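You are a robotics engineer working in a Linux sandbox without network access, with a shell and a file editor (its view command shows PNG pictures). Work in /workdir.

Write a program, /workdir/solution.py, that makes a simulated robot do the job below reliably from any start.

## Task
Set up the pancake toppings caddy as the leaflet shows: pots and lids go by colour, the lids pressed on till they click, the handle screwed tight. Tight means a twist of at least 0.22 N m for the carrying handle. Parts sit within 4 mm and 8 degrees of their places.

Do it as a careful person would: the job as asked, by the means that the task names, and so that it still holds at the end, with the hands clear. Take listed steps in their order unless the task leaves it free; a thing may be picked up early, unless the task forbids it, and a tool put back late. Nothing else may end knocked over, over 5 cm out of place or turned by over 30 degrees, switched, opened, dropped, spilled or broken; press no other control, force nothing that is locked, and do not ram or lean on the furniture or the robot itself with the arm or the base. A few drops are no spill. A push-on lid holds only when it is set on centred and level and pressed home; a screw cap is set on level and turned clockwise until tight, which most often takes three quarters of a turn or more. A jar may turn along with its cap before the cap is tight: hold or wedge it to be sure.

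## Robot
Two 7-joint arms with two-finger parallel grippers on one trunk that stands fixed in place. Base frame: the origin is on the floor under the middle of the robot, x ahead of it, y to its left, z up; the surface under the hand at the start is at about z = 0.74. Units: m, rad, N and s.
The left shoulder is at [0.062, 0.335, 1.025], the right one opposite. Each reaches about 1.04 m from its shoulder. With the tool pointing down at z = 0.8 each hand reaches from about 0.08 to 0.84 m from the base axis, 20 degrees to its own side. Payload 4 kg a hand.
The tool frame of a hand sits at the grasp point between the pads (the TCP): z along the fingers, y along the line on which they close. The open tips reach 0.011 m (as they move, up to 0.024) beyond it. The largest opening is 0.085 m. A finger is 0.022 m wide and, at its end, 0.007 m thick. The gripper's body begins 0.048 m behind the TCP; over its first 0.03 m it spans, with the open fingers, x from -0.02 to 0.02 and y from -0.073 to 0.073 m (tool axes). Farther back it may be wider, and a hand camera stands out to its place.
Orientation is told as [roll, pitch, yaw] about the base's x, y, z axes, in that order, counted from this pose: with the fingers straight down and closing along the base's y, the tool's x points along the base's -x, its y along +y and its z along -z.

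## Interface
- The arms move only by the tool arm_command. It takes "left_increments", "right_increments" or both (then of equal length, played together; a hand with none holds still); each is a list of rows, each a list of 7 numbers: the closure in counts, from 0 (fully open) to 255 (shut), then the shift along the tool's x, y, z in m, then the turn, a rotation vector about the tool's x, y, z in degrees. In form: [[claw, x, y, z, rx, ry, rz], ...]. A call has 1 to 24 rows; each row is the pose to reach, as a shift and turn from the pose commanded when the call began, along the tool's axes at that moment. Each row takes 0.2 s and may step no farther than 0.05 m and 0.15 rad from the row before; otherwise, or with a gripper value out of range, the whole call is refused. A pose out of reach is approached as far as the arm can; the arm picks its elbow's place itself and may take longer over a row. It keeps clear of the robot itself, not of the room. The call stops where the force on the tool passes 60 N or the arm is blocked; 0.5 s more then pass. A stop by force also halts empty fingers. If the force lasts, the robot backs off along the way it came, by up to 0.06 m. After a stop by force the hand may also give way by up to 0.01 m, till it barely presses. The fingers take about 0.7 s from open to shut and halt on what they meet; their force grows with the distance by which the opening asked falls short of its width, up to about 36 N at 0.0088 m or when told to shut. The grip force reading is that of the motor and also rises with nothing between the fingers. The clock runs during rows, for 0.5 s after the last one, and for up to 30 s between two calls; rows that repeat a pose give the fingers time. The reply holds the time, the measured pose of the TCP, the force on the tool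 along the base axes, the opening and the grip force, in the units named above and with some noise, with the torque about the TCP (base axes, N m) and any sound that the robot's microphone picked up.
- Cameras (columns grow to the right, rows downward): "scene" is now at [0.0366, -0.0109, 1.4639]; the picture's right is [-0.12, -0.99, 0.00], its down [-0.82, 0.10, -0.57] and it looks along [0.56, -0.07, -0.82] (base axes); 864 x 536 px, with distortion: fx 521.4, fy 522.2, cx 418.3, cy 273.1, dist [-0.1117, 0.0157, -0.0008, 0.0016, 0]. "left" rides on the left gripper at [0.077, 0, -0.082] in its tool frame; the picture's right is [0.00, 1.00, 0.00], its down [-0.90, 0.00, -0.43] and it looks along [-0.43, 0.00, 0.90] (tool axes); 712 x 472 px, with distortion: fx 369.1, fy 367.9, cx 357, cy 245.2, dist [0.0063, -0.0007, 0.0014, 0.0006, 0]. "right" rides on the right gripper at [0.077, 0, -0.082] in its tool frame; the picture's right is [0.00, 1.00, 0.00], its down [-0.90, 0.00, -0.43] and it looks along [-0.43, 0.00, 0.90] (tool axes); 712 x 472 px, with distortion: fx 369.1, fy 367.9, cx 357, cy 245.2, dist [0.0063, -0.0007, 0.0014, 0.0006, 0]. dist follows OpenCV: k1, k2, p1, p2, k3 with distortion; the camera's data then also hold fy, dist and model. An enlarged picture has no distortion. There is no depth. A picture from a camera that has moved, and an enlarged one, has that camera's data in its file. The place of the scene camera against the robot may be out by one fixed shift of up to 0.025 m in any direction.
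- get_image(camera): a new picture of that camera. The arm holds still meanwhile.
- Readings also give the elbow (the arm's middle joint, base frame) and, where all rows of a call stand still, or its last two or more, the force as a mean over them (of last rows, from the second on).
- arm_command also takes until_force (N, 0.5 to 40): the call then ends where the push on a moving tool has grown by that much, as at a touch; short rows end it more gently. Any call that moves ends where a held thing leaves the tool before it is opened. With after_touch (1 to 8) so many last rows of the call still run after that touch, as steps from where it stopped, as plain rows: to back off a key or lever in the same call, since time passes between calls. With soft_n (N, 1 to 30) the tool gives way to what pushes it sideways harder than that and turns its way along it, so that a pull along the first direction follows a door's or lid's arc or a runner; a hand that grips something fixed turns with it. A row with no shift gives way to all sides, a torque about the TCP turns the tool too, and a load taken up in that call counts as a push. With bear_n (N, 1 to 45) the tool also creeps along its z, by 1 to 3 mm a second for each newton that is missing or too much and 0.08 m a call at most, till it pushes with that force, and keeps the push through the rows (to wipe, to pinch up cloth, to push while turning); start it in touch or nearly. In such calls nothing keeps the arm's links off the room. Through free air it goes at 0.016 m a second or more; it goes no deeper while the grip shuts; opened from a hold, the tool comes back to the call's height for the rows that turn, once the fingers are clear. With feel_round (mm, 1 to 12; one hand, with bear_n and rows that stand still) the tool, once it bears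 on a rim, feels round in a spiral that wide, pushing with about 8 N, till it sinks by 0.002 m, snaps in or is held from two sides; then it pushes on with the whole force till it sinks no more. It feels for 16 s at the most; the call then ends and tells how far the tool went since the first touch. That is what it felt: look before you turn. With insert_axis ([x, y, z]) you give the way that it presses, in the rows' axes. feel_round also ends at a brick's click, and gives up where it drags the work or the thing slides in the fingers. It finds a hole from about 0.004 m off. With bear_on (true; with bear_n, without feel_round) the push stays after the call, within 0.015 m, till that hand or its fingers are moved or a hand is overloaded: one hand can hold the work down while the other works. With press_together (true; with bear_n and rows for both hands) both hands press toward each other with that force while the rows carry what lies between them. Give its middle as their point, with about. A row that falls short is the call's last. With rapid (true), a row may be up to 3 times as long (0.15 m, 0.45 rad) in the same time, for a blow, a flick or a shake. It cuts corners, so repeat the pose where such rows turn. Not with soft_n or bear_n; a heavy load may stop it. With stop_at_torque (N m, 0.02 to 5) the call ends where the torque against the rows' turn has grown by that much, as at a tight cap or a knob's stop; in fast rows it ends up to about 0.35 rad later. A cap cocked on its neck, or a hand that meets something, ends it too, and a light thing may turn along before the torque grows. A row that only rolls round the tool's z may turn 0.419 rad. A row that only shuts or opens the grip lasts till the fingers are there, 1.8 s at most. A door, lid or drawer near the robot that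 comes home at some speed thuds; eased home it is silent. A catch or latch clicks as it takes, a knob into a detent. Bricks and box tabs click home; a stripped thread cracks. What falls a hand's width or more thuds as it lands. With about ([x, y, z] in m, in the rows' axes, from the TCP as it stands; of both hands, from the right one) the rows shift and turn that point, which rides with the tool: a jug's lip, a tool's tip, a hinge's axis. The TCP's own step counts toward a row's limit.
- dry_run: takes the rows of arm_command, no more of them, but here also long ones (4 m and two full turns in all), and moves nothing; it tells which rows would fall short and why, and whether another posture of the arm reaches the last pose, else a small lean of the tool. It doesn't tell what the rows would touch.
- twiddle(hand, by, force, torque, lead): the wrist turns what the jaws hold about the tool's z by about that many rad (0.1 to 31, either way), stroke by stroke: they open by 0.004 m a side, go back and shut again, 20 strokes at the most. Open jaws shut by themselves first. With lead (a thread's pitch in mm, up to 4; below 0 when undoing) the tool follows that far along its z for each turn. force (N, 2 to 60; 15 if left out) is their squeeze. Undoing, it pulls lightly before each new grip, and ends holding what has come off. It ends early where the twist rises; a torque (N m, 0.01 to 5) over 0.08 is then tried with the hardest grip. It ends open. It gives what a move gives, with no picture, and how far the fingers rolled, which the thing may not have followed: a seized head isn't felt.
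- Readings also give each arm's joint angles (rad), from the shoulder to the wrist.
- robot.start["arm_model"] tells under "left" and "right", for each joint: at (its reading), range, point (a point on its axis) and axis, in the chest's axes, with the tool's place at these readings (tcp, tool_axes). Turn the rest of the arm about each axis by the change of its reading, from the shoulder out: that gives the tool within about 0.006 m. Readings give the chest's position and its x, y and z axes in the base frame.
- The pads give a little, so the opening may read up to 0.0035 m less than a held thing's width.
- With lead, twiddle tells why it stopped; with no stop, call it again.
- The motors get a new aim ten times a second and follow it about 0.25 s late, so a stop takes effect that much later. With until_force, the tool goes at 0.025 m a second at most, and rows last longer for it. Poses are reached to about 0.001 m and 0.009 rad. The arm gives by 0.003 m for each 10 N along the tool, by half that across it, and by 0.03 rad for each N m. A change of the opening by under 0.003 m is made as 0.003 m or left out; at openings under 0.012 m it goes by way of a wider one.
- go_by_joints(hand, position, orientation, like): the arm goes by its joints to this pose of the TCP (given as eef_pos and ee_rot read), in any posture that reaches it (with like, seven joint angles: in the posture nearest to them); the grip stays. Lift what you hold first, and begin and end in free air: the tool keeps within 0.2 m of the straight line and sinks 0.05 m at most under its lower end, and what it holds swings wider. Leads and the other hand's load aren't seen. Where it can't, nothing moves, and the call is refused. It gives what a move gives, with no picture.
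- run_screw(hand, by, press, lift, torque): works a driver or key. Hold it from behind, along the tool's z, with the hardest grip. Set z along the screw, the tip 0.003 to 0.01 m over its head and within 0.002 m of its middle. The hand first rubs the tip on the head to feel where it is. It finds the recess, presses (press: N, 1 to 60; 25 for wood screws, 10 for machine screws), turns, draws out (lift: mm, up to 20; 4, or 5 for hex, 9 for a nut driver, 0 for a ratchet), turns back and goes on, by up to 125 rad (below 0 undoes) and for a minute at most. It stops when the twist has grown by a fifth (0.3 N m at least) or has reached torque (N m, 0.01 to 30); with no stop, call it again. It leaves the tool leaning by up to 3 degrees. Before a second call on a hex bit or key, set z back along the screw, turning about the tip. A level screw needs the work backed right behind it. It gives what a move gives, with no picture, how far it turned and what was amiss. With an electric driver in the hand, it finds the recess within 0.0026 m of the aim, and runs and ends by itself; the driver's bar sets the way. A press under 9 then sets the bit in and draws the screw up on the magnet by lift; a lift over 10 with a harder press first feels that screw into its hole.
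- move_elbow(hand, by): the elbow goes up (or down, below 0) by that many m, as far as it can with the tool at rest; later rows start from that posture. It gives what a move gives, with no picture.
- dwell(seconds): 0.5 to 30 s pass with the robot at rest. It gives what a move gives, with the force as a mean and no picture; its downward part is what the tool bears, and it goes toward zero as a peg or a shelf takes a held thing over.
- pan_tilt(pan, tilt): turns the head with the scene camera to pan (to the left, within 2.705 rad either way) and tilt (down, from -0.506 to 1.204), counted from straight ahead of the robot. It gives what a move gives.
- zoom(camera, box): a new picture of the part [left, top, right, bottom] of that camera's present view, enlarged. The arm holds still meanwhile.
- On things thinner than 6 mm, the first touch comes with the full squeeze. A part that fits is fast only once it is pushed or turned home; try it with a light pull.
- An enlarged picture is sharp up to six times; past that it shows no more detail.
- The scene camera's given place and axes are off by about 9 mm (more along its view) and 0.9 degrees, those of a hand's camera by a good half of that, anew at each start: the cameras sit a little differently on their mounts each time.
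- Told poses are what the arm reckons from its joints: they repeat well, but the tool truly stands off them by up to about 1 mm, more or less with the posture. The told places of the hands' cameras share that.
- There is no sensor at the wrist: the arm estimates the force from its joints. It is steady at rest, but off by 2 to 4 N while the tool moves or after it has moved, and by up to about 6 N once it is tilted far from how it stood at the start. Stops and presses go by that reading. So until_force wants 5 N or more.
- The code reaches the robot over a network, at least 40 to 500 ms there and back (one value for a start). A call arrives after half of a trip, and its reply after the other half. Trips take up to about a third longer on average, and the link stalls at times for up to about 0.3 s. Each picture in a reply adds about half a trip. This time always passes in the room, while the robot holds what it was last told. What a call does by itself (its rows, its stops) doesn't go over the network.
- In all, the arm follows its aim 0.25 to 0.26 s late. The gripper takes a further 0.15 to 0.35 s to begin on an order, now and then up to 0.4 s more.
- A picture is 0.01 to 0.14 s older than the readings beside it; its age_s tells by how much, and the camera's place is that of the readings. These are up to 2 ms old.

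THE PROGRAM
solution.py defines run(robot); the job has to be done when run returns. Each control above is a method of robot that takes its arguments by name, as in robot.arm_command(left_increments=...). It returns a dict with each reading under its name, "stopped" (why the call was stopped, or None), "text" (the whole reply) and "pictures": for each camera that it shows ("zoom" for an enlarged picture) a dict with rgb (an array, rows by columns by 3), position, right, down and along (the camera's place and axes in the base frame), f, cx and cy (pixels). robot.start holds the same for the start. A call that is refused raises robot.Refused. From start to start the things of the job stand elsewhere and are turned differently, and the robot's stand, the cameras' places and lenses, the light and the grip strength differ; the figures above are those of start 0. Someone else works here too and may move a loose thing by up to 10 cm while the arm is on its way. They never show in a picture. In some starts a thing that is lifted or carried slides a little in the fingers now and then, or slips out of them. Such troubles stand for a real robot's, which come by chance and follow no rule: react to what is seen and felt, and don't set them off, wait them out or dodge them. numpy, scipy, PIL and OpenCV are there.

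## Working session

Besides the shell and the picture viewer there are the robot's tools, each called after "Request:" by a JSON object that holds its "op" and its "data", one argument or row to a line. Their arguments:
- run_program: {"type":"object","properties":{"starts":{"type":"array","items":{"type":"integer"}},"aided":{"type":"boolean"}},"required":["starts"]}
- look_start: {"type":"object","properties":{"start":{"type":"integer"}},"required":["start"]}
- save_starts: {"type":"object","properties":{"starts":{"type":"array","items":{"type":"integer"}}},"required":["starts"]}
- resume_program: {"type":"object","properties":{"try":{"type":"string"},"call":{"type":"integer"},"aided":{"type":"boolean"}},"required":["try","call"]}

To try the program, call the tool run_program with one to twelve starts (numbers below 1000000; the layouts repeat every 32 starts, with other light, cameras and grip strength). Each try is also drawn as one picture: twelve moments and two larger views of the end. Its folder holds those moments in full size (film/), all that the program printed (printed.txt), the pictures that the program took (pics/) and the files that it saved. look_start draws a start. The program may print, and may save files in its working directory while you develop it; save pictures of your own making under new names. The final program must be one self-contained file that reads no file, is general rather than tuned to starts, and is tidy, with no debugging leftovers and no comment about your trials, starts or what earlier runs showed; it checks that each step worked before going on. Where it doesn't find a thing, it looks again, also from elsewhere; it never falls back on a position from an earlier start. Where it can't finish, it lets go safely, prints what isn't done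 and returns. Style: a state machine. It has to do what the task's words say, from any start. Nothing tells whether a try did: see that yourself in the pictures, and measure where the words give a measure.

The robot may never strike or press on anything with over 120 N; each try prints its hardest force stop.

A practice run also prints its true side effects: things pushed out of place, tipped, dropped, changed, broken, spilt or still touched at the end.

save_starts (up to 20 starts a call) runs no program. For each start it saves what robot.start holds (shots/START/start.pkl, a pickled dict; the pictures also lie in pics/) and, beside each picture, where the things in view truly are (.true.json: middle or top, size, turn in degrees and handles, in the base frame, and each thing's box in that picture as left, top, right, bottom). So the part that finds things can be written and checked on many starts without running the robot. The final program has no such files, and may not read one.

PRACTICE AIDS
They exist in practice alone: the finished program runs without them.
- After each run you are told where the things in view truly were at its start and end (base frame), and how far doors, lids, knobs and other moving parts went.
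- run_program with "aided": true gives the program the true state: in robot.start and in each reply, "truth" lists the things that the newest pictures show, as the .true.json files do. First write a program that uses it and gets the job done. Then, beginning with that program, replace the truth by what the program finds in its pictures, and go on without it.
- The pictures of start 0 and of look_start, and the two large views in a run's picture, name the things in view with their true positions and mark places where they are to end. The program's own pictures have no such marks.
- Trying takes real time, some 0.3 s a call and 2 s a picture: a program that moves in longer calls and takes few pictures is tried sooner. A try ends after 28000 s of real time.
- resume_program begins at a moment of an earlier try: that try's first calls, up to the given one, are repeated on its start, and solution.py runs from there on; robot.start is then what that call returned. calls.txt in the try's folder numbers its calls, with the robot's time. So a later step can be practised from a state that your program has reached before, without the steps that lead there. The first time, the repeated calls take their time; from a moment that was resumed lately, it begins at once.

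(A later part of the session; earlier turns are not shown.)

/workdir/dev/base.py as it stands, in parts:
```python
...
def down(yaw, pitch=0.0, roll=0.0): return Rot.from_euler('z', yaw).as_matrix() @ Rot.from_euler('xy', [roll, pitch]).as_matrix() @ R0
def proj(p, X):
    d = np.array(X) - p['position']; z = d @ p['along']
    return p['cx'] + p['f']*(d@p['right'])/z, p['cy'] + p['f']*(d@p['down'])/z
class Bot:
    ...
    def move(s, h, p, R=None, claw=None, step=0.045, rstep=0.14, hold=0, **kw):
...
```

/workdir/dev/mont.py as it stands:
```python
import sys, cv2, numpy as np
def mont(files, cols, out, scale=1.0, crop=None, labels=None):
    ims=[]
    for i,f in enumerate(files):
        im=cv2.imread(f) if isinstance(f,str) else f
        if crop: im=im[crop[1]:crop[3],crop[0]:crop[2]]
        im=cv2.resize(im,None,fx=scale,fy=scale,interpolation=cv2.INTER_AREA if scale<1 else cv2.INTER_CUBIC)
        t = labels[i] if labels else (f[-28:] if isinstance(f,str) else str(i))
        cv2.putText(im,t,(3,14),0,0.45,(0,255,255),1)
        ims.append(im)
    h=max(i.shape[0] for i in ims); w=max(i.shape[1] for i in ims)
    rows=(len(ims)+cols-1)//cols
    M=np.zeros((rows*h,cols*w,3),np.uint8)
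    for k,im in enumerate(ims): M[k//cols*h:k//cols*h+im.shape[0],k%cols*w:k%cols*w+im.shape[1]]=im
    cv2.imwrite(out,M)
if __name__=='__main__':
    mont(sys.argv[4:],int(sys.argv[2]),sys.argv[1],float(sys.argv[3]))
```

View /tmp/m1.png

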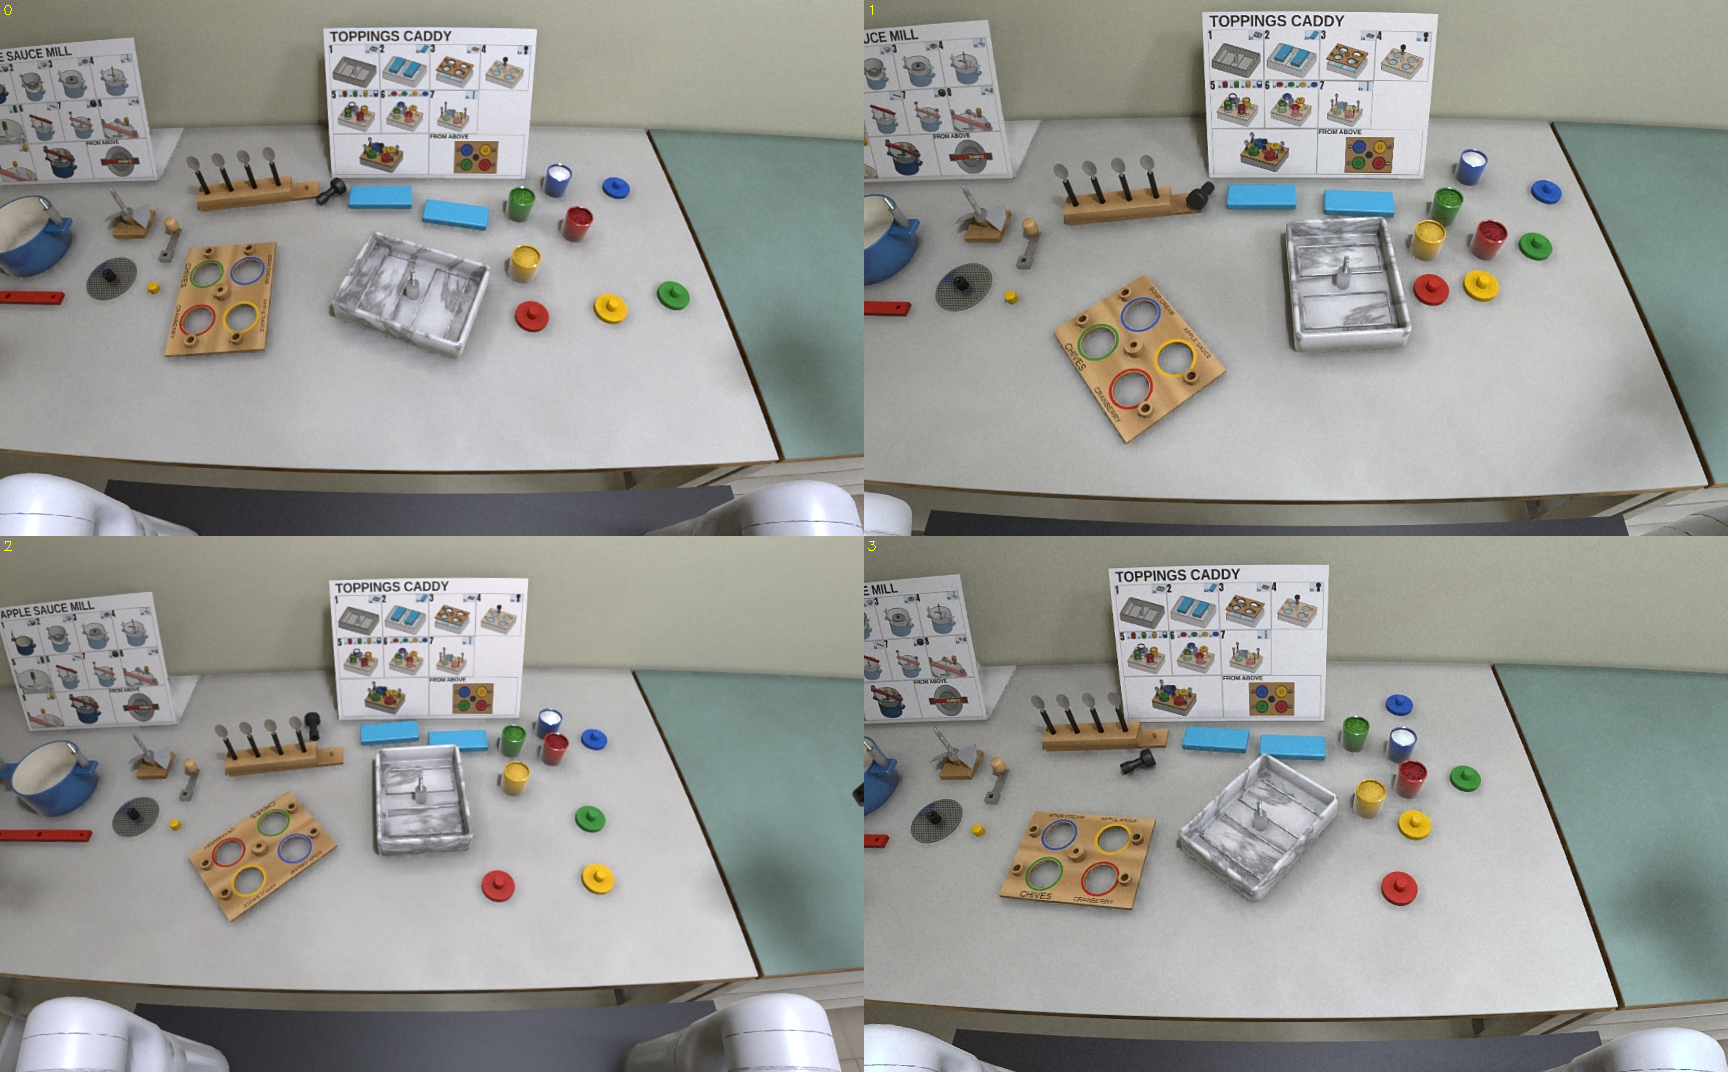

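```bash
mkdir -p /workdir/src && cd /workdir && cat > src/10_geometry.py <<'EOF'
# --------------------------------------------------------------------------------------
# Geometry: a pose is a 4 x 4 matrix, a body is a cloud of points.
# --------------------------------------------------------------------------------------

UP = np.array([0.0, 0.0, 1.0])
FINGERS_DOWN = np.diag([-1.0, 1.0, -1.0])


def pose(position=(0, 0, 0), rotation=None):
    result = np.eye(4)
    result[:3, 3] = position
    if rotation is not None:
        result[:3, :3] = rotation
    return result


def shift(x=0.0, y=0.0, z=0.0):
    return pose((x, y, z))


def turn(axis, angle):
    return pose(rotation=Rotation.from_euler(axis, angle).as_matrix())


def level(position, yaw=0.0):
    return pose(position) @ turn("z", yaw)


def from_step(step):
    return pose(step[:3], Rotation.from_rotvec(step[3:]).as_matrix())


def to_step(transform):
    return np.r_[transform[:3, 3], Rotation.from_matrix(transform[:3, :3]).as_rotvec()]


def inverse(transform):
    back = transform[:3, :3].T
    return pose(-back @ transform[:3, 3], back)


def moved(transform, points):
    return np.asarray(points, float) @ transform[:3, :3].T + transform[:3, 3]


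def place_of(transform):
    return transform[:3, 3]


def yaw_of(transform):
    return np.arctan2(transform[1, 0], transform[0, 0])


def tilt_of(transform):
    return np.arccos(np.clip(transform[2, 2], -1, 1))


def wrapped(angle, period=2 * np.pi):
    return (angle + period / 2) % period - period / 2


def length(vector):
    return float(np.linalg.norm(vector))


def apart(first, second):
    return length(place_of(first) - place_of(second))


def disc(radius, z, x=0.0, y=0.0, count=60):
    angles = np.linspace(0, 2 * np.pi, count, endpoint=False)
    return np.c_[x + radius * np.cos(angles), y + radius * np.sin(angles), np.full(count, z)]


def lathe(profile, x=0.0, y=0.0):
    """A body of revolution from (radius, height) pairs."""
    return np.vstack([disc(radius, z, x, y) for radius, z in profile])


def block(low, high):
    return np.array(list(itertools.product(*zip(low, high))), float)


def rounded_block(half_x, half_y, bottom, top, radius):
    directions = np.array([(np.cos(a) * np.cos(b), np.sin(a) * np.cos(b), np.sin(b))
                           for a in np.radians(np.arange(7.5, 360, 15))
                           for b in np.radians(np.arange(-82.5, 90, 15))])
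    core = np.array([half_x, half_y, (top - bottom) / 2]) - radius
    return np.sign(directions) * core + radius * directions + (0, 0, (top + bottom) / 2)


EOF
cat > src/00_head.py <<'EOF'
import itertools
from collections import namedtuple

import cv2
import numpy as np
from scipy.spatial.transform import Rotation

EOF
cat > src/30_vision.py <<'EOF'
# --------------------------------------------------------------------------------------
# Vision: outlines of the models are matched to colour edges in the pictures.
# --------------------------------------------------------------------------------------

# Colours as multiples of the table's colour, and how far (rad) a pixel may stray from them.
COLOURS = {
    "red": ((0.95, 0.27, 0.23), 0.20), "green": ((0.32, 0.66, 0.29), 0.19),
    "yellow": ((1.20, 0.93, 0.16), 0.14), "blue": ((0.25, 0.48, 0.97), 0.16),
    "ice": ((0.44, 0.97, 1.27), 0.12), "wood": ((1.05, 0.77, 0.48), 0.11),
}

Outline = namedtuple("Outline", "points colour hides", defaults=(True,))
Trace = namedtuple("Trace", "points normals pixels found")


def likeness(rgb, colour):
    """How much each pixel looks like the colour, from 0 to 1."""
    if colour == "black":
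        return np.clip((0.46 - rgb.max(-1)) / 0.14, 0, 1)
    reference, width = COLOURS[colour]
    cosine = rgb @ np.float32(reference) / (length(reference) * np.linalg.norm(rgb, axis=-1) + 0.002)
    return np.clip(2 - np.arccos(np.clip(cosine, -1, 1)) / width * 1.4, 0, 1)


class Camera:
    """What is learnt about one camera: the error of its mount and its colour cast."""

    def __init__(self, first_picture):
        self.mount_error = np.eye(4)
        pixels = first_picture["rgb"].reshape(-1, 3).astype(np.float32)
        self.white = np.median(pixels[pixels.sum(1) > np.median(pixels.sum(1))], axis=0)


class View:
    """One picture, with the bodies (base frame) that stand in the way of the view."""

    def __init__(self, picture, camera, screens=()):
        self.camera = camera
        axes = np.c_[picture["right"], picture["down"], picture["along"]]
        self.told = pose(picture["position"], Rotation.from_matrix(axes).as_matrix())
        self.focal = np.array([picture["f"], picture.get("fy", picture["f"])])
        self.centre = np.array([picture["cx"], picture["cy"]])
        self.distortion = np.array(picture.get("dist", np.zeros(5)), float)
        self.rgb = picture["rgb"].astype(np.float32) / camera.white
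        self.size = np.array(self.rgb.shape[1::-1])
        self.screens = list(screens)

    @property
    def frame(self):
        return self.told @ self.camera.mount_error

    def project(self, points):
        local = moved(inverse(self.frame), points)
        depth = np.maximum(local[..., 2], 0.005)
        x, y = local[..., 0] / depth, local[..., 1] / depth
        k1, k2, p1, p2, k3 = self.distortion
        r2 = np.minimum(x * x + y * y, 2.0)
        radial = 1 + r2 * (k1 + r2 * (k2 + r2 * k3))
        near = x * x + y * y < 2.0
        return np.stack([x * radial + near * (2 * p1 * x * y + p2 * (r2 + 2 * x * x)),
                         y * radial + near * (p1 * (r2 + 2 * y * y) + 2 * p2 * x * y)],
                        -1) * self.focal + self.centre

    def on_plane(self, pixels, z):
        """Where the rays through the pixels meet the level plane at height z."""
        matrix = np.array([[self.focal[0], 0, self.centre[0]], [0, self.focal[1], self.centre[1]], [0, 0, 1]])
        flat = cv2.undistortPoints(np.array(pixels, float).reshape(-1, 1, 2), matrix, self.distortion)[:, 0]
        rays = np.c_[flat, np.ones(len(flat))] @ self.frame[:3, :3].T
        eye = place_of(self.frame)
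        return eye + rays * ((z - eye[2]) / np.minimum(rays[:, 2:], -1e-3))

    def sample(self, pixels):
        pixels = np.clip(pixels, -9, 2000).astype(np.float32)
        return cv2.remap(self.rgb, pixels[..., 0], pixels[..., 1], cv2.INTER_LINEAR)

    def shows(self, pixels, margin=2):
        return np.all((pixels > margin) & (pixels < self.size - 1 - margin), axis=-1)

    def hull(self, points):
        """The convex outline of a body: its corners in the picture and their indices."""
        pixels = self.project(points)
        order = cv2.convexHull(pixels.astype(np.float32), returnPoints=False)[:, 0]
        return pixels[order], order


def outward_normals(corners):
    sides = np.roll(corners, -1, 0) - corners
    lengths = np.linalg.norm(sides, axis=1) + 1e-9
    return np.c_[sides[:, 1], -sides[:, 0]] / lengths[:, None], lengths


def covered(corners, pixels, margin):
    normals, _ = outward_normals(corners)
    return (pixels @ normals.T - np.sum(corners * normals, 1)).max(1) < margin


def visible_edges(view, outlines, where):
    """Evenly spaced points on each outline: (colour, model points, pixels, outward normals)."""
    eye = place_of(view.frame)
    hulls = [view.hull(moved(where, outline.points)) for outline in outlines]
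    screens = [(view.hull(body)[0], np.linalg.norm(body - eye, axis=1).min()) for body in view.screens]
    for index, (outline, (corners, order)) in enumerate(zip(outlines, hulls)):
        if outline.colour is None or len(order) < 3:
            continue
        normals, lengths = outward_normals(corners)
        ends = np.cumsum(lengths)
        along = (np.arange(count := int(np.clip(ends[-1] / 4, 24, 200))) + 0.5) * ends[-1] / count
        side = np.searchsorted(ends, along)
        share = (1 - (ends[side] - along) / lengths[side])[:, None]
        points = outline.points[order[side]] * (1 - share) + outline.points[np.roll(order, -1)[side]] * share
        pixels = view.project(moved(where, points))
        keep = view.shows(pixels, 4)
        for other, (other_corners, _) in enumerate(hulls):
            if other != index and outlines[other].hides:
                keep &= ~covered(other_corners, pixels, 1.0)
        distance = np.linalg.norm(moved(where, points) - eye, axis=1)
        for screen_corners, nearest in screens:
            keep &= ~(covered(screen_corners, pixels, 4.0) & (distance > nearest))
        if keep.any():
            yield outline.colour, points[keep], pixels[keep], normals[side][keep]


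def trace(view, outlines, where, reach):
    """Searches across the model's outlines, `reach` metres each way, for the real edges."""
    scale = view.focal[0] / apart(view.frame, where)
    span = int(np.clip(reach * scale, 2, 40)) + 3
    offsets = np.arange(-2 * span, 2 * span + 1) / 2
    parts = []
    for colour, points, pixels, normals in visible_edges(view, outlines, where):
        across = pixels[:, None] + offsets[:, None] * normals[:, None]
        tangents = normals[:, None, ::-1] * (1, -1)
        sideways = np.arange(-7, 8) if colour == "marble" else (-1, 0, 1)
        rgb = np.mean([view.sample(across + step * tangents) for step in sideways], axis=0)
        change = rgb[:, 2:] - rgb[:, :-2]
        if colour == "marble":
            blueness = (rgb[..., 2] - rgb[..., 0]) / (rgb[..., 2] + rgb[..., 0] + 0.05)
            strength = np.linalg.norm(change, axis=-1)
            inner = np.cumsum(blueness, axis=1)
            contrast = (2 * inner[:, 6:-6] - inner[:, :-12] - inner[:, 12:]) / 6
            merit = np.clip(contrast / 0.02, 0, 1)
        else:
            if colour != "black":
                change -= change.mean(-1, keepdims=True)
            strength = np.linalg.norm(change, axis=-1)
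            alike = likeness(rgb, colour)
            merit = alike[:, 2:-10] * (1 - alike[:, 10:-2])
        before, here, after = strength[:, 4:-6], strength[:, 5:-5], strength[:, 6:-4]
        merit = merit * ((here >= before) & (here > after)) * here / (here + 0.03) * view.shows(across[:, 6:-6], 4)
        rows = np.arange(len(points))
        best = np.argmax(merit * (1 - 0.5 * (offsets[6:-6] / span) ** 2), axis=1)
        a, b, c = before[rows, best], here[rows, best], after[rows, best]
        offset = offsets[6:-6][best] + 0.25 * (a - c) / np.minimum(a - 2 * b + c, -1e-6)
        parts.append((points, normals, pixels + offset[:, None] * normals, merit[rows, best] > 0.15))
    if not parts:
        return Trace(np.zeros((0, 3)), np.zeros((0, 2)), np.zeros((0, 2)), np.zeros(0, bool))
    return Trace(*(np.concatenate(column) for column in zip(*parts)))


class Fit:
    """A model's pose under adjustment; `freedom` is how far it may be out along and about its axes."""

    def __init__(self, outlines, where, freedom):
        self.outlines, self.guess, self.where = outlines, where, where
        self.freedom = np.maximum(freedom, 1e-7)
        self.support = 0.0
        self.count = 0


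def adjust(fits, views, reaches, camera=None, camera_freedom=None):
    """Moves the models, and the camera's mount if one is given, till the outlines lie on the edges."""
    spread = np.concatenate([fit.freedom for fit in fits] + [camera_freedom if camera else np.ones(6)])
    first_mount = camera.mount_error if camera else None
    for reach in reaches:
        traces = [(i, view, trace(view, fit.outlines, fit.where, reach))
                  for i, fit in enumerate(fits) for view in views]
        for narrowing in (1.0, 0.5, 0.3, 0.3):
            strayed = [to_step(inverse(fit.guess) @ fit.where) for fit in fits]
            strayed.append(to_step(inverse(first_mount) @ camera.mount_error) if camera else np.zeros(6))
            matrix = np.diag(spread ** -2.0)
            pull = -np.concatenate(strayed) / spread ** 2
            for i, view, (points, normals, pixels, found) in traces:
                where = fits[i].where
                points, normals, pixels = points[found], normals[found], pixels[found]
                to_camera = inverse(view.frame) @ where
                local = moved(to_camera, points)
                slope = normals * view.focal / local[:, 2:]
                slope = np.c_[slope, -np.sum(slope * local[:, :2], 1) / local[:, 2]]
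                jacobian = np.zeros((len(points), len(spread)))
                own = slope @ to_camera[:3, :3]
                jacobian[:, 6 * i:6 * i + 6] = np.c_[own, np.cross(points, own)]
                if view.camera is camera:
                    jacobian[:, -6:] = -np.c_[slope, np.cross(local, slope)]
                error = np.sum((pixels - view.project(moved(where, points))) * normals, 1)
                width = max(narrowing * reach * view.focal[0] / apart(view.frame, where), 0.8)
                weight = 0.3 / (1 + (error / width) ** 2) ** 2
                matrix += jacobian.T @ (jacobian * weight[:, None])
                pull += jacobian.T @ (error * weight)
            step = np.linalg.solve(matrix, pull).reshape(-1, 6)
            for fit, own_step in zip(fits, step):
                fit.where = fit.where @ from_step(own_step)
            if camera:
                camera.mount_error = camera.mount_error @ from_step(step[-1])
    for i, fit in enumerate(fits):
        matches = []
        for _, view, (points, normals, pixels, found) in (entry for entry in traces if entry[0] == i):
            error = np.sum((pixels - view.project(moved(fit.where, points))) * normals, 1)
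            allowed = max(1.2, 0.0007 * view.focal[0] / apart(view.frame, fit.where))
            matches.extend(found & (np.abs(error) < allowed))
        fit.count = int(np.sum(matches))
        fit.support = fit.count / max(len(matches), 12)


EOF
cat > dev/lib.py <<'EOF'
import pickle,glob,json,sys,os
sys.path.insert(0,'/workdir/dev')
from mont import mont
for _f in sorted(glob.glob('/workdir/src/*.py')): exec(compile(open(_f).read(),_f,'exec'))
from scipy.optimize import least_squares
np.set_printoptions(precision=4,suppress=True,linewidth=200)
def pic(r): return list(r['pictures'].values())[0]
def bgr(v,g=170): return np.clip(v.rgb*g,0,255).astype(np.uint8)[...,::-1].copy()
def draw(v,items,reach=0.002,k=2,crop=None,g=170):
    im=cv2.resize(bgr(v,g),None,fx=k,fy=k,interpolation=cv2.INTER_CUBIC); allp=[]
    for outlines,where in items:
        t=trace(v,outlines,where,reach); pp=v.project(moved(where,t.points)); allp+=list(pp)
        for a,b,f in zip(pp,t.pixels,t.found):
            if f: cv2.circle(im,tuple(((b+0.5)*k*16-8).astype(int)),16,(0,255,0),-1,cv2.LINE_AA,4)
            cv2.circle(im,tuple(((a+0.5)*k*16-8).astype(int)),12,(255,0,255) if f else (0,0,255),-1,cv2.LINE_AA,4)
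    if crop and allp:
        lo=np.maximum(np.min(allp,0)-crop,0)*k; hi=(np.max(allp,0)+crop)*k; im=im[int(lo[1]):int(hi[1]),int(lo[0]):int(hi[0])]
    return im
def paramfit(make,x0,views,reaches=(0.004,0.002,0.001,0.001)):
    """make(x)->(outlines,where); coordinate fit by distance of found pixels to hulls"""
    x=np.array(x0,float)
    for reach in reaches:
        ol,w=make(x); obs=[]
        for v in views:
            for i,o in enumerate(ol):
                if o.colour is None: continue
                sub=[p if j==i else p._replace(colour=None) for j,p in enumerate(ol)]
                t=trace(v,sub,w,reach); obs.append((v,i,t.pixels[t.found]))
        def res(x):
            ol,w=make(x); out=[]
            for v,i,px in obs:
                if len(px)==0: continue
                c,_=v.hull(moved(w,ol[i].points)); n,_=outward_normals(c)
                out.append((px@n.T-np.sum(c*n,1)).max(1)*apart(v.frame,w)/v.focal[0]*1000)
            return np.concatenate(out+[(x-np.array(x0))*30])
        s=least_squares(res,x,loss='cauchy',f_scale=reach*300,x_scale=0.001,diff_step=None,jac='3-point' if 0 else (lambda x: np.array([(res(x+e)-res(x-e))/2e-4 for e in np.eye(len(x))*1e-4]).T),max_nfev=8); x=s.x
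    print('n',len(s.fun),'mad mm',np.median(np.abs(s.fun)))
    return x
def toolpose(r,h): return pose(r[h+'_eef_pos'],Rotation.from_euler('xyz',r[h+'_ee_rot']).as_matrix()@FINGERS_DOWN)
EOF
cat > dev/t1.py <<'EOF'
exec(open('/workdir/dev/lib.py').read())
D=pickle.load(open('runs/007_start0/data.pkl','rb')); S=pickle.load(open('shots/0/start.pkl','rb'))
cam=Camera(S['pictures']['left'])
V=[View(pic(r),cam) for r in D if r['tag']=='deck']
def deck(x):
    a,b,r,zt,hx,hy=x[:6]
    o=[Outline(disc(r,zt,sx*a,sy*b),c,False) for c,sx,sy in(('yellow',1,1),('red',1,-1),('blue',-1,1),('green',-1,-1))]
    return o
x=[0.05,0.04,0.032,0.011,0.115,0.086]
f=Fit(deck(x),level([0.466,0.157,0.74],np.radians(178)),np.array([.01,.01,.005,0,0,.05]))
for it in range(3):
    adjust([f],V,(0.01,0.006,0.003,0.002,0.001),cam,np.array([.005]*3+[.01]*3))
    print(to_step(cam.mount_error),f.where[:3,3],np.degrees(yaw_of(f.where)),f.support,f.count)
    x[:3]=paramfit(lambda y:(deck(list(y)+x[3:]),f.where),x[:3],V); print(x)
    f=Fit(deck(x),f.where,f.freedom)
mont([draw(v,[(f.outlines,f.where)],k=1) for v in V[:6]],3,'/tmp/m1.png',0.9)
EOF
time python3 dev/t1.py
```

```text
[ 0.0006  0.004   0.006   0.0007  0.0058 -0.0041] [0.4657 0.1556 0.7423] 178.26292675302733 0.508637236084453 1325
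n 2088 mad mm 0.24581071976533944
[np.float64(0.05000031790854734), np.float64(0.03938840176766288), np.float64(0.032370902341232625), 0.011, 0.115, 0.086]
[-0.0002  0.0044  0.0059  0.0022  0.0091 -0.0043] [0.4657 0.156  0.742 ] 178.33404202401908 0.7763857251328777 2045
n 2096 mad mm 0.15277382821994812
[np.float64(0.05006627133294981), np.float64(0.0391618123561097), np.float64(0.03245731579908544), 0.011, 0.115, 0.086]
[ 0.0001  0.0044  0.0061  0.0024  0.0079 -0.0033] [0.4657 0.1561 0.7418] 178.2075521060712 0.7909262759924386 2092
n 2099 mad mm 0.123737705077265
[np.float64(0.050088451135971296), np.float64(0.039115001169797416), np.float64(0.032464677338090796), 0.011, 0.115, 0.086]
real	0m2.720s
user	0m2.508s
sys	0m0.193s
```

```bash
cd /workdir; cat >> dev/lib.py <<'EOF'
def rectify(v,where,lo,hi,z,res=0.00025,axes=(0,1,2),grid=0.01,g=170):
    xs=np.arange(lo[0],hi[0],res); ys=np.arange(hi[1],lo[1],-res); X,Y=np.meshgrid(xs,ys)
    P=np.zeros(X.shape+(3,)); P[...,axes[0]]=X; P[...,axes[1]]=Y; P[...,axes[2]]=z
    px=v.project(moved(where,P)).astype(np.float32)
    im=np.clip(cv2.remap(v.rgb,px[...,0],px[...,1],cv2.INTER_CUBIC)*g,0,255).astype(np.uint8)[...,::-1].copy()
    if grid:
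        o=im.copy()
        for x in np.arange(np.ceil(lo[0]/grid),hi[0]/grid)*grid:
            u=int(round((x-lo[0])/res)); cv2.line(o,(u,0),(u,len(ys)),(255,255,0),1); cv2.putText(im,f'{x*1000:.0f}',(u+1,len(ys)-3),0,0.35,(0,0,255),1)
        for y in np.arange(np.ceil(lo[1]/grid),hi[1]/grid)*grid:
            u=int(round((hi[1]-y)/res)); cv2.line(o,(0,u),(len(xs),u),(255,255,0),1); cv2.putText(im,f'{y*1000:.0f}',(0,u-1),0,0.35,(0,0,255),1)
        im=cv2.addWeighted(im,0.7,o,0.3,0)
    return im
EOF
cat dev/base.py > solution.py; cat >> solution.py <<'EOF'
def run(robot):
    b = Bot(robot); D=[]
    def shot(tag, cam, box=None):
        r = robot.get_image(camera=cam) if box is None else robot.zoom(camera=cam, box=box)
        r = dict(r); r['tag']=tag; r['cam']=cam; r['hand']={k:v for k,v in b.last.items() if k!='pictures'}
        D.append(r); return r
    def zoom(tag, cam, X, half):
        p = shot(tag+'_full', cam)['pictures'][cam]
        u,v = proj(p,X); w = half*p['f']/np.linalg.norm(np.array(X)-p['position'])
        shot(tag, cam, [int(max(0,u-w)),int(max(0,v-w*.66)),int(min(711,u+w)),int(min(471,v+w*.66))])
    def aim(h, X, yaw, pitch, dist, roll=0):
        R = down(np.radians(yaw), np.radians(pitch), np.radians(roll))
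        ax = R @ np.array([-0.35,0,0.937])
        return np.array(X) - dist*ax - R @ np.array([0.077,0,-0.082]), R
    b.move('left', [0.30, 0.55, 1.1], down(0)); b.move('right', [0.30, -0.55, 1.1], down(0))
    robot.pan_tilt(pan=0.0, tilt=0.95)
    r = shot('scene','scene')
    T={t['name']:t['centre'] for t in r['truth']}
    deck=T['caddy deck']; cool=T['marble cooler']
    for yaw,pitch,dist in [(0,0,0.26),(0,25,0.22),(120,-15,0.26),(180,25,0.22),(240,0,0.22),(120,20,0.2)]:
        p,R = aim('left',deck,yaw,pitch,dist); r=b.move('left',p,R); shot('deck','left')
    zoom('deckzoom','left',deck,0.08)
    b.move('left',[0.42,0.15,0.95],down(0.5))
    H=[0.725,0.145,0.755]
    for yaw,pitch,dist in [(0,-10,0.2),(-30,-30,0.2),(60,-10,0.2)]:
        p,R = aim('left',H,yaw,pitch,dist); r=b.move('left',p,R); zoom('handle','left',H,0.06)
    # leaflet
    b.move('left',[0.55,0.1,1.0],down(0,-0.7))
    p,R = aim('left',[0.86,0.0,0.81],0,-45,0.25); r=b.move('left',p,R); zoom('leaflet','left',[0.86,0.0,0.81],0.08)
    b.move('left',[0.45,0.35,1.0],down(0,-0.7))
    # rack from low front
    for yaw,pitch,dist in [(0,-55,0.25),(0,-20,0.25)]:
        p,R = aim('left',[0.69,0.37,0.80],yaw,pitch,dist); r=b.move('left',p,R); zoom('rack','left',[0.69,0.37,0.80],0.16)
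    b.move('left',[0.45,0.35,1.0],down(0,-0.7))
    p,R = aim('left',[0.524,0.068,0.78],0,-45,0.25); b.move('left',[p[0],p[1],1.0],R); r=b.move('left',p,R); zoom('post','left',[0.524,0.068,0.79],0.07)
    b.move('left',[0.35,0.35,1.0],down(0))
    X=T['yellow pot lid']
    for yaw,pitch,dist in [(0,0,0.26),(0,25,0.24),(120,-15,0.28),(180,25,0.24),(240,0,0.24),(120,20,0.22),(0,-30,0.22)]:
        p,R = aim('right',[0.62,-0.24,0.76],yaw-360*(yaw>0),pitch,dist); p[0]=min(p[0],0.62)
        if yaw==120 and pitch<0: b.move('right',p,down(-2))
        r=b.move('right',p,R); shot('pots','right')
    p,R = aim('right',X,0,-50,0.2); b.move('right',p,R); zoom('lid','right',X,0.05)
    pickle.dump(D, open('data.pkl','wb'))
EOF
```

```text
(no output)
```

Request:
{"op": "run_program", "data": {
  "starts": [2],
  "aided": true
}}

```text
start 2: the program ran to its end; ended at 104 s after 63 calls; force stops 0; side effects: none; picture: runs/008_start2/film.png
truly, at the start (base frame, m): marble cooler middle [0.524, 0.068, 0.783], turned -172.0 degrees; ice pack middle [0.708, -0.039, 0.748], turned -176.0 degrees; ice pack middle [0.785, -0.03, 0.748], turned 0.0 degrees; sour cream pot middle [0.751, -0.231, 0.766], turned -80.0 degrees; apple sauce pot middle [0.677, -0.17, 0.766], turned -83.0 degrees; chives pot middle [0.771, -0.158, 0.766], turned -94.0 degrees; cranberry pot middle [0.675, -0.248, 0.766], turned -103.0 degrees; caddy deck middle [0.456, 0.318, 0.754], turned 78.0 degrees; topping spoon middle [0.691, 0.481, 0.809], turned -90.0 degrees; topping spoon middle [0.69, 0.431, 0.809], turned -90.0 degrees; topping spoon middle [0.69, 0.381, 0.809], turned -90.0 degrees; topping spoon middle [0.69, 0.331, 0.809], turned -90.0 degrees; blue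 pot lid middle [0.86, -0.333, 0.752], turned -96.0 degrees; yellow pot lid middle [0.569, -0.199, 0.752], turned -101.0 degrees; green pot lid middle [0.594, -0.353, 0.752], turned 23.0 degrees; red pot lid middle [0.399, -0.096, 0.752], turned -33.0 degrees
truly, at the end (base frame, m): marble cooler middle [0.524, 0.068, 0.783], turned -172.0 degrees; ice pack middle [0.708, -0.039, 0.748], turned -176.0 degrees; ice pack middle [0.785, -0.03, 0.748], turned 0.0 degrees; sour cream pot middle [0.751, -0.231, 0.766], turned -80.0 degrees; apple sauce pot middle [0.677, -0.17, 0.766], turned -83.0 degrees; chives pot middle [0.771, -0.158, 0.766], turned -94.0 degrees; cranberry pot middle [0.675, -0.248, 0.766], turned -103.0 degrees; caddy deck middle [0.456, 0.318, 0.754], turned 78.0 degrees; topping spoon middle [0.691, 0.481, 0.809], turned -90.0 degrees; topping spoon middle [0.69, 0.431, 0.809], turned -90.0 degrees; topping spoon middle [0.69, 0.381, 0.809], turned -90.0 degrees; topping spoon middle [0.69, 0.331, 0.809], turned -90.0 degrees; blue pot lid middle [0.86, -0.333, 0.752], turned -96.0 degrees; yellow pot lid middle [0.569, -0.199, 0.752], turned -101.0 degrees; green pot lid middle [0.594, -0.353, 0.752], turned 23.0 degrees; red pot lid middle [0.399, -0.096, 0.752], turned -33.0 degrees
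```

```bash
cd /workdir; cat > dev/t2.py <<'EOF'
exec(open('/workdir/dev/lib.py').read())
D=pickle.load(open('runs/008_start2/data.pkl','rb')); S=pickle.load(open('shots/2/start.pkl','rb'))
cam=Camera(S['pictures']['left'])
V=[View(pic(r),cam) for r in D if r['tag']=='deck']
def deck(x):
    a,b,r,zt,hx,hy=x[:6]
    o=[Outline(disc(r,zt,sx*a,sy*b),c,False) for c,sx,sy in(('yellow',1,1),('red',1,-1),('blue',-1,1),('green',-1,-1))]
    return o
x=[0.05,0.039,0.0325,0.013,0.115,0.086]
f=Fit(deck(x),level([0.456,0.318,0.74],np.radians(78)),np.array([.01,.01,.005,0,0,.05]))
adjust([f],V,(0.01,0.006,0.003,0.002,0.001,0.001),cam,np.array([.005]*3+[.01]*3))
print(to_step(cam.mount_error),f.where[:3,3],np.degrees(yaw_of(f.where)),f.support,f.count)
for v in V:
    g=Fit(f.outlines,f.where,f.freedom); adjust([g],[v],(0.002,0.001)); print((g.where-f.where)[:3,3]*1000,g.support)
W=lambda t:[View(pic(r),cam) for r in D if r['tag']==t]
g=Fit(f.outlines,f.where,f.freedom); adjust([g],W('deckzoom'),(0.002,0.001)); print('zoom',(g.where-f.where)[:3,3]*1000,g.support)
if __name__=='__main__':
    mont([bgr(v) for v in W('handle')+W('leaflet')+W('rack')+W('post')]+[bgr(View(pic(r),Camera(S['pictures']['right']))) for r in D if r['tag']=='lid'],3,'/tmp/m1.png',0.9)
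EOF
time python3 dev/t2.py
```

```text
[ 0.002  -0.002  -0.      0.0013  0.0003  0.0072] [0.4568 0.3184 0.7397] 77.74266686171455 0.8116016427104723 1581
[ 0.1682  0.0161 -0.3691] 0.9110320284697508
[-0.0212  0.2149  0.0502] 0.7588235294117647
[-0.0378 -0.0109 -0.1769] 0.996309963099631
[-0.1142 -0.0601 -0.0315] 0.8333333333333334
[-0.1259 -0.0498 -0.0544] 0.625
[0.1861 0.0066 0.1973] 0.7925531914893617
zoom [0.0088 0.0849 0.7533] 0.7654028436018957
real	0m0.809s
user	0m0.844s
sys	0m0.122s
```

View /tmp/m1.png

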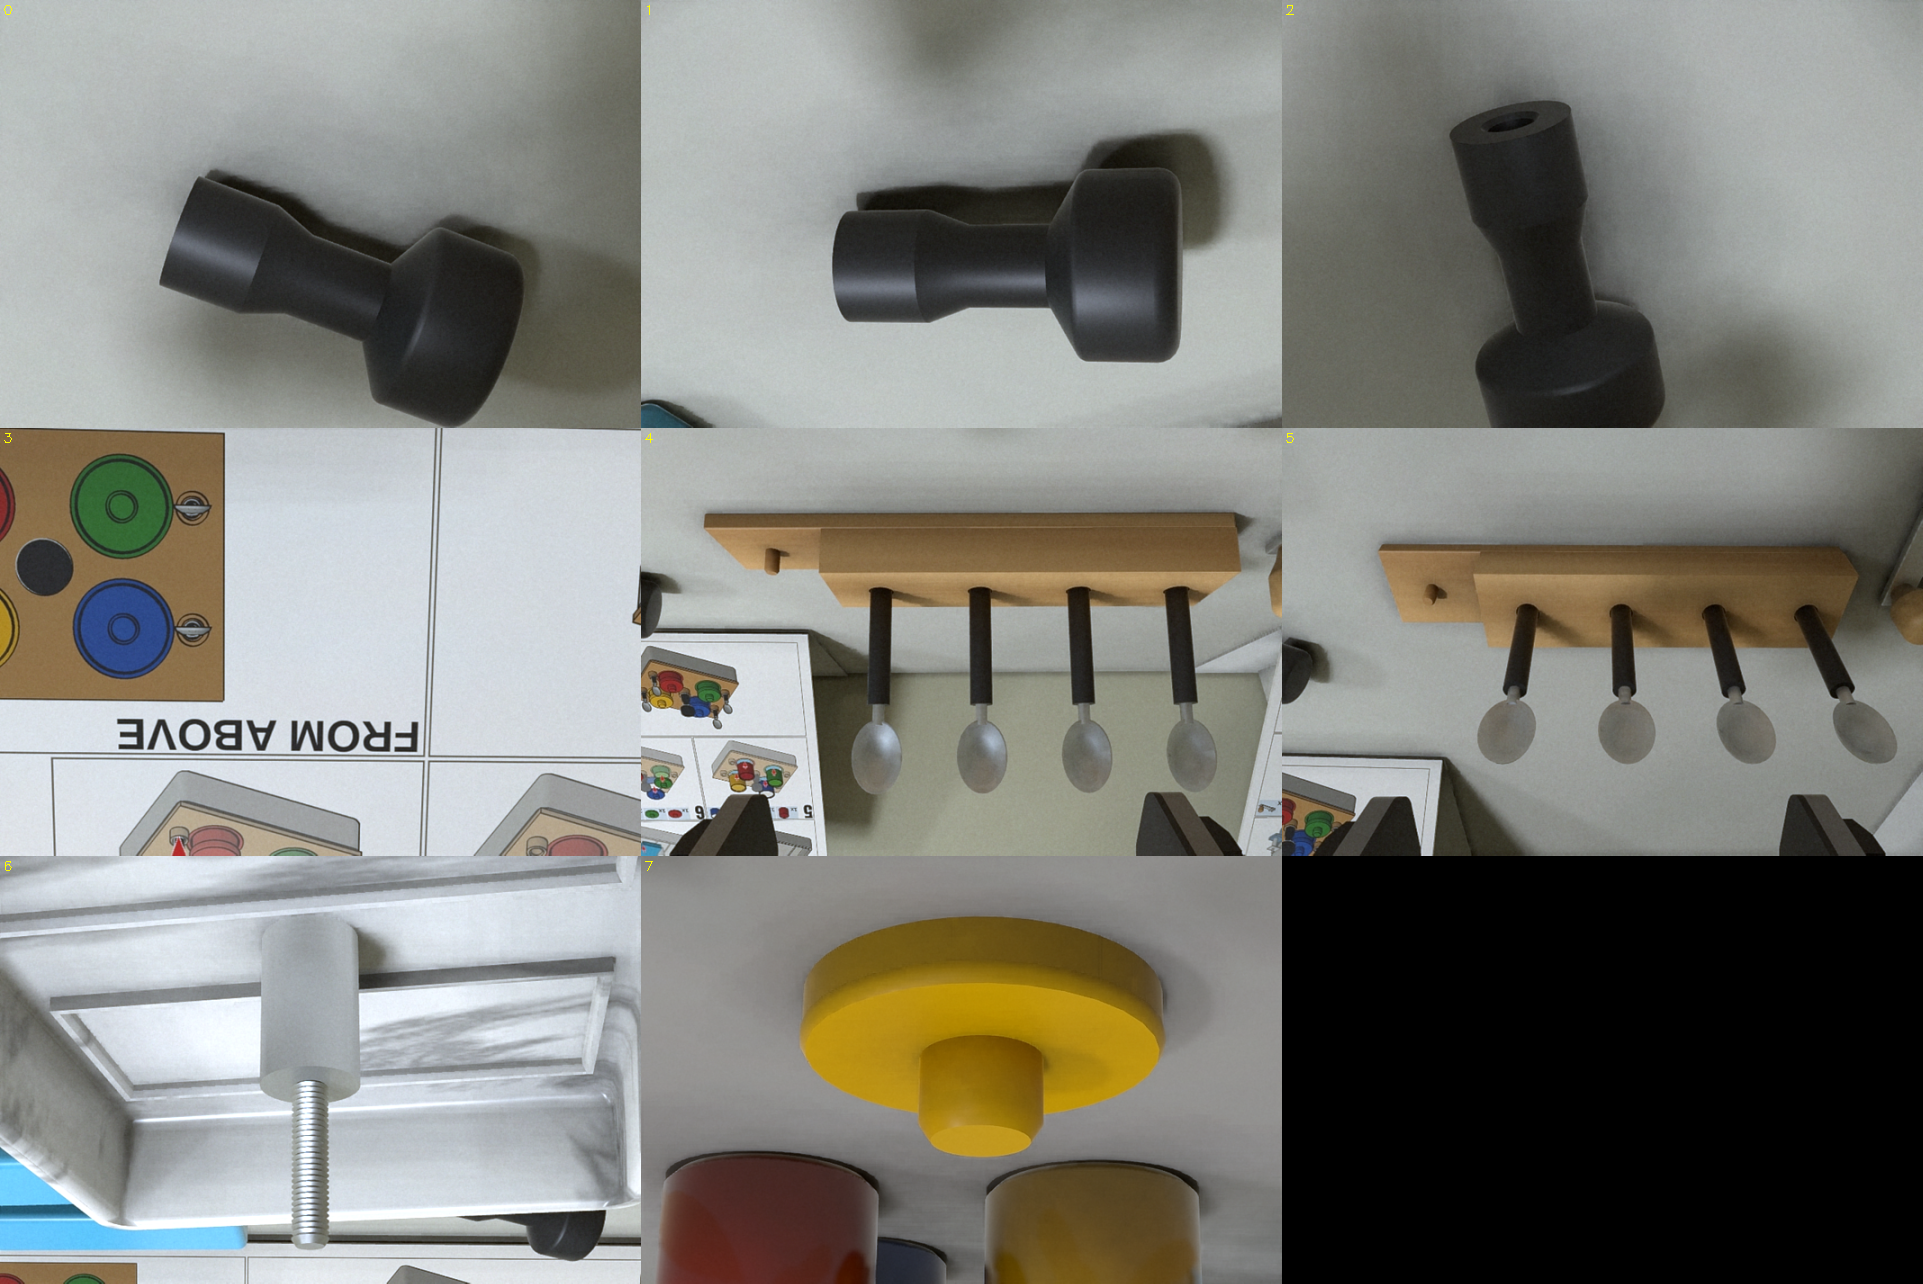

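```bash
cd /workdir; cat > dev/t3.py <<'EOF'
__name__='x'; exec(open('/workdir/dev/t2.py').read())
dz=W('deckzoom')[0]
a=rectify(V[5],f.where,(-0.125,-0.095),(0.125,0.095),0.013,0.0003)
b=rectify(V[1],f.where,(-0.125,-0.095),(0.125,0.095),0.025,0.0003)
C=level([0.5245,0.0683,0.74],np.radians(8))
p=W('post')[0]
c=rectify(p,C,(-0.03,0),(0.03,0.1),0,0.0002,axes=(1,2,0),grid=0.005,g=130)
r=W('rack'); Rk=level([0.6905,0.406,0.74],np.radians(-90))
d=rectify(r[0],Rk,(-0.11,0),(0.17,0.14),0,0.0003,axes=(0,2,1))
e=rectify(r[1],Rk,(-0.11,-0.04),(0.17,0.04),0.03,0.0003)
mont([a,b,np.hstack([c]),np.vstack([d,e])],2,'/tmp/m1.png',1)
EOF
time python3 dev/t3.py >/dev/null
```

```text
real	0m0.930s
user	0m0.941s
sys	0m0.184s
```

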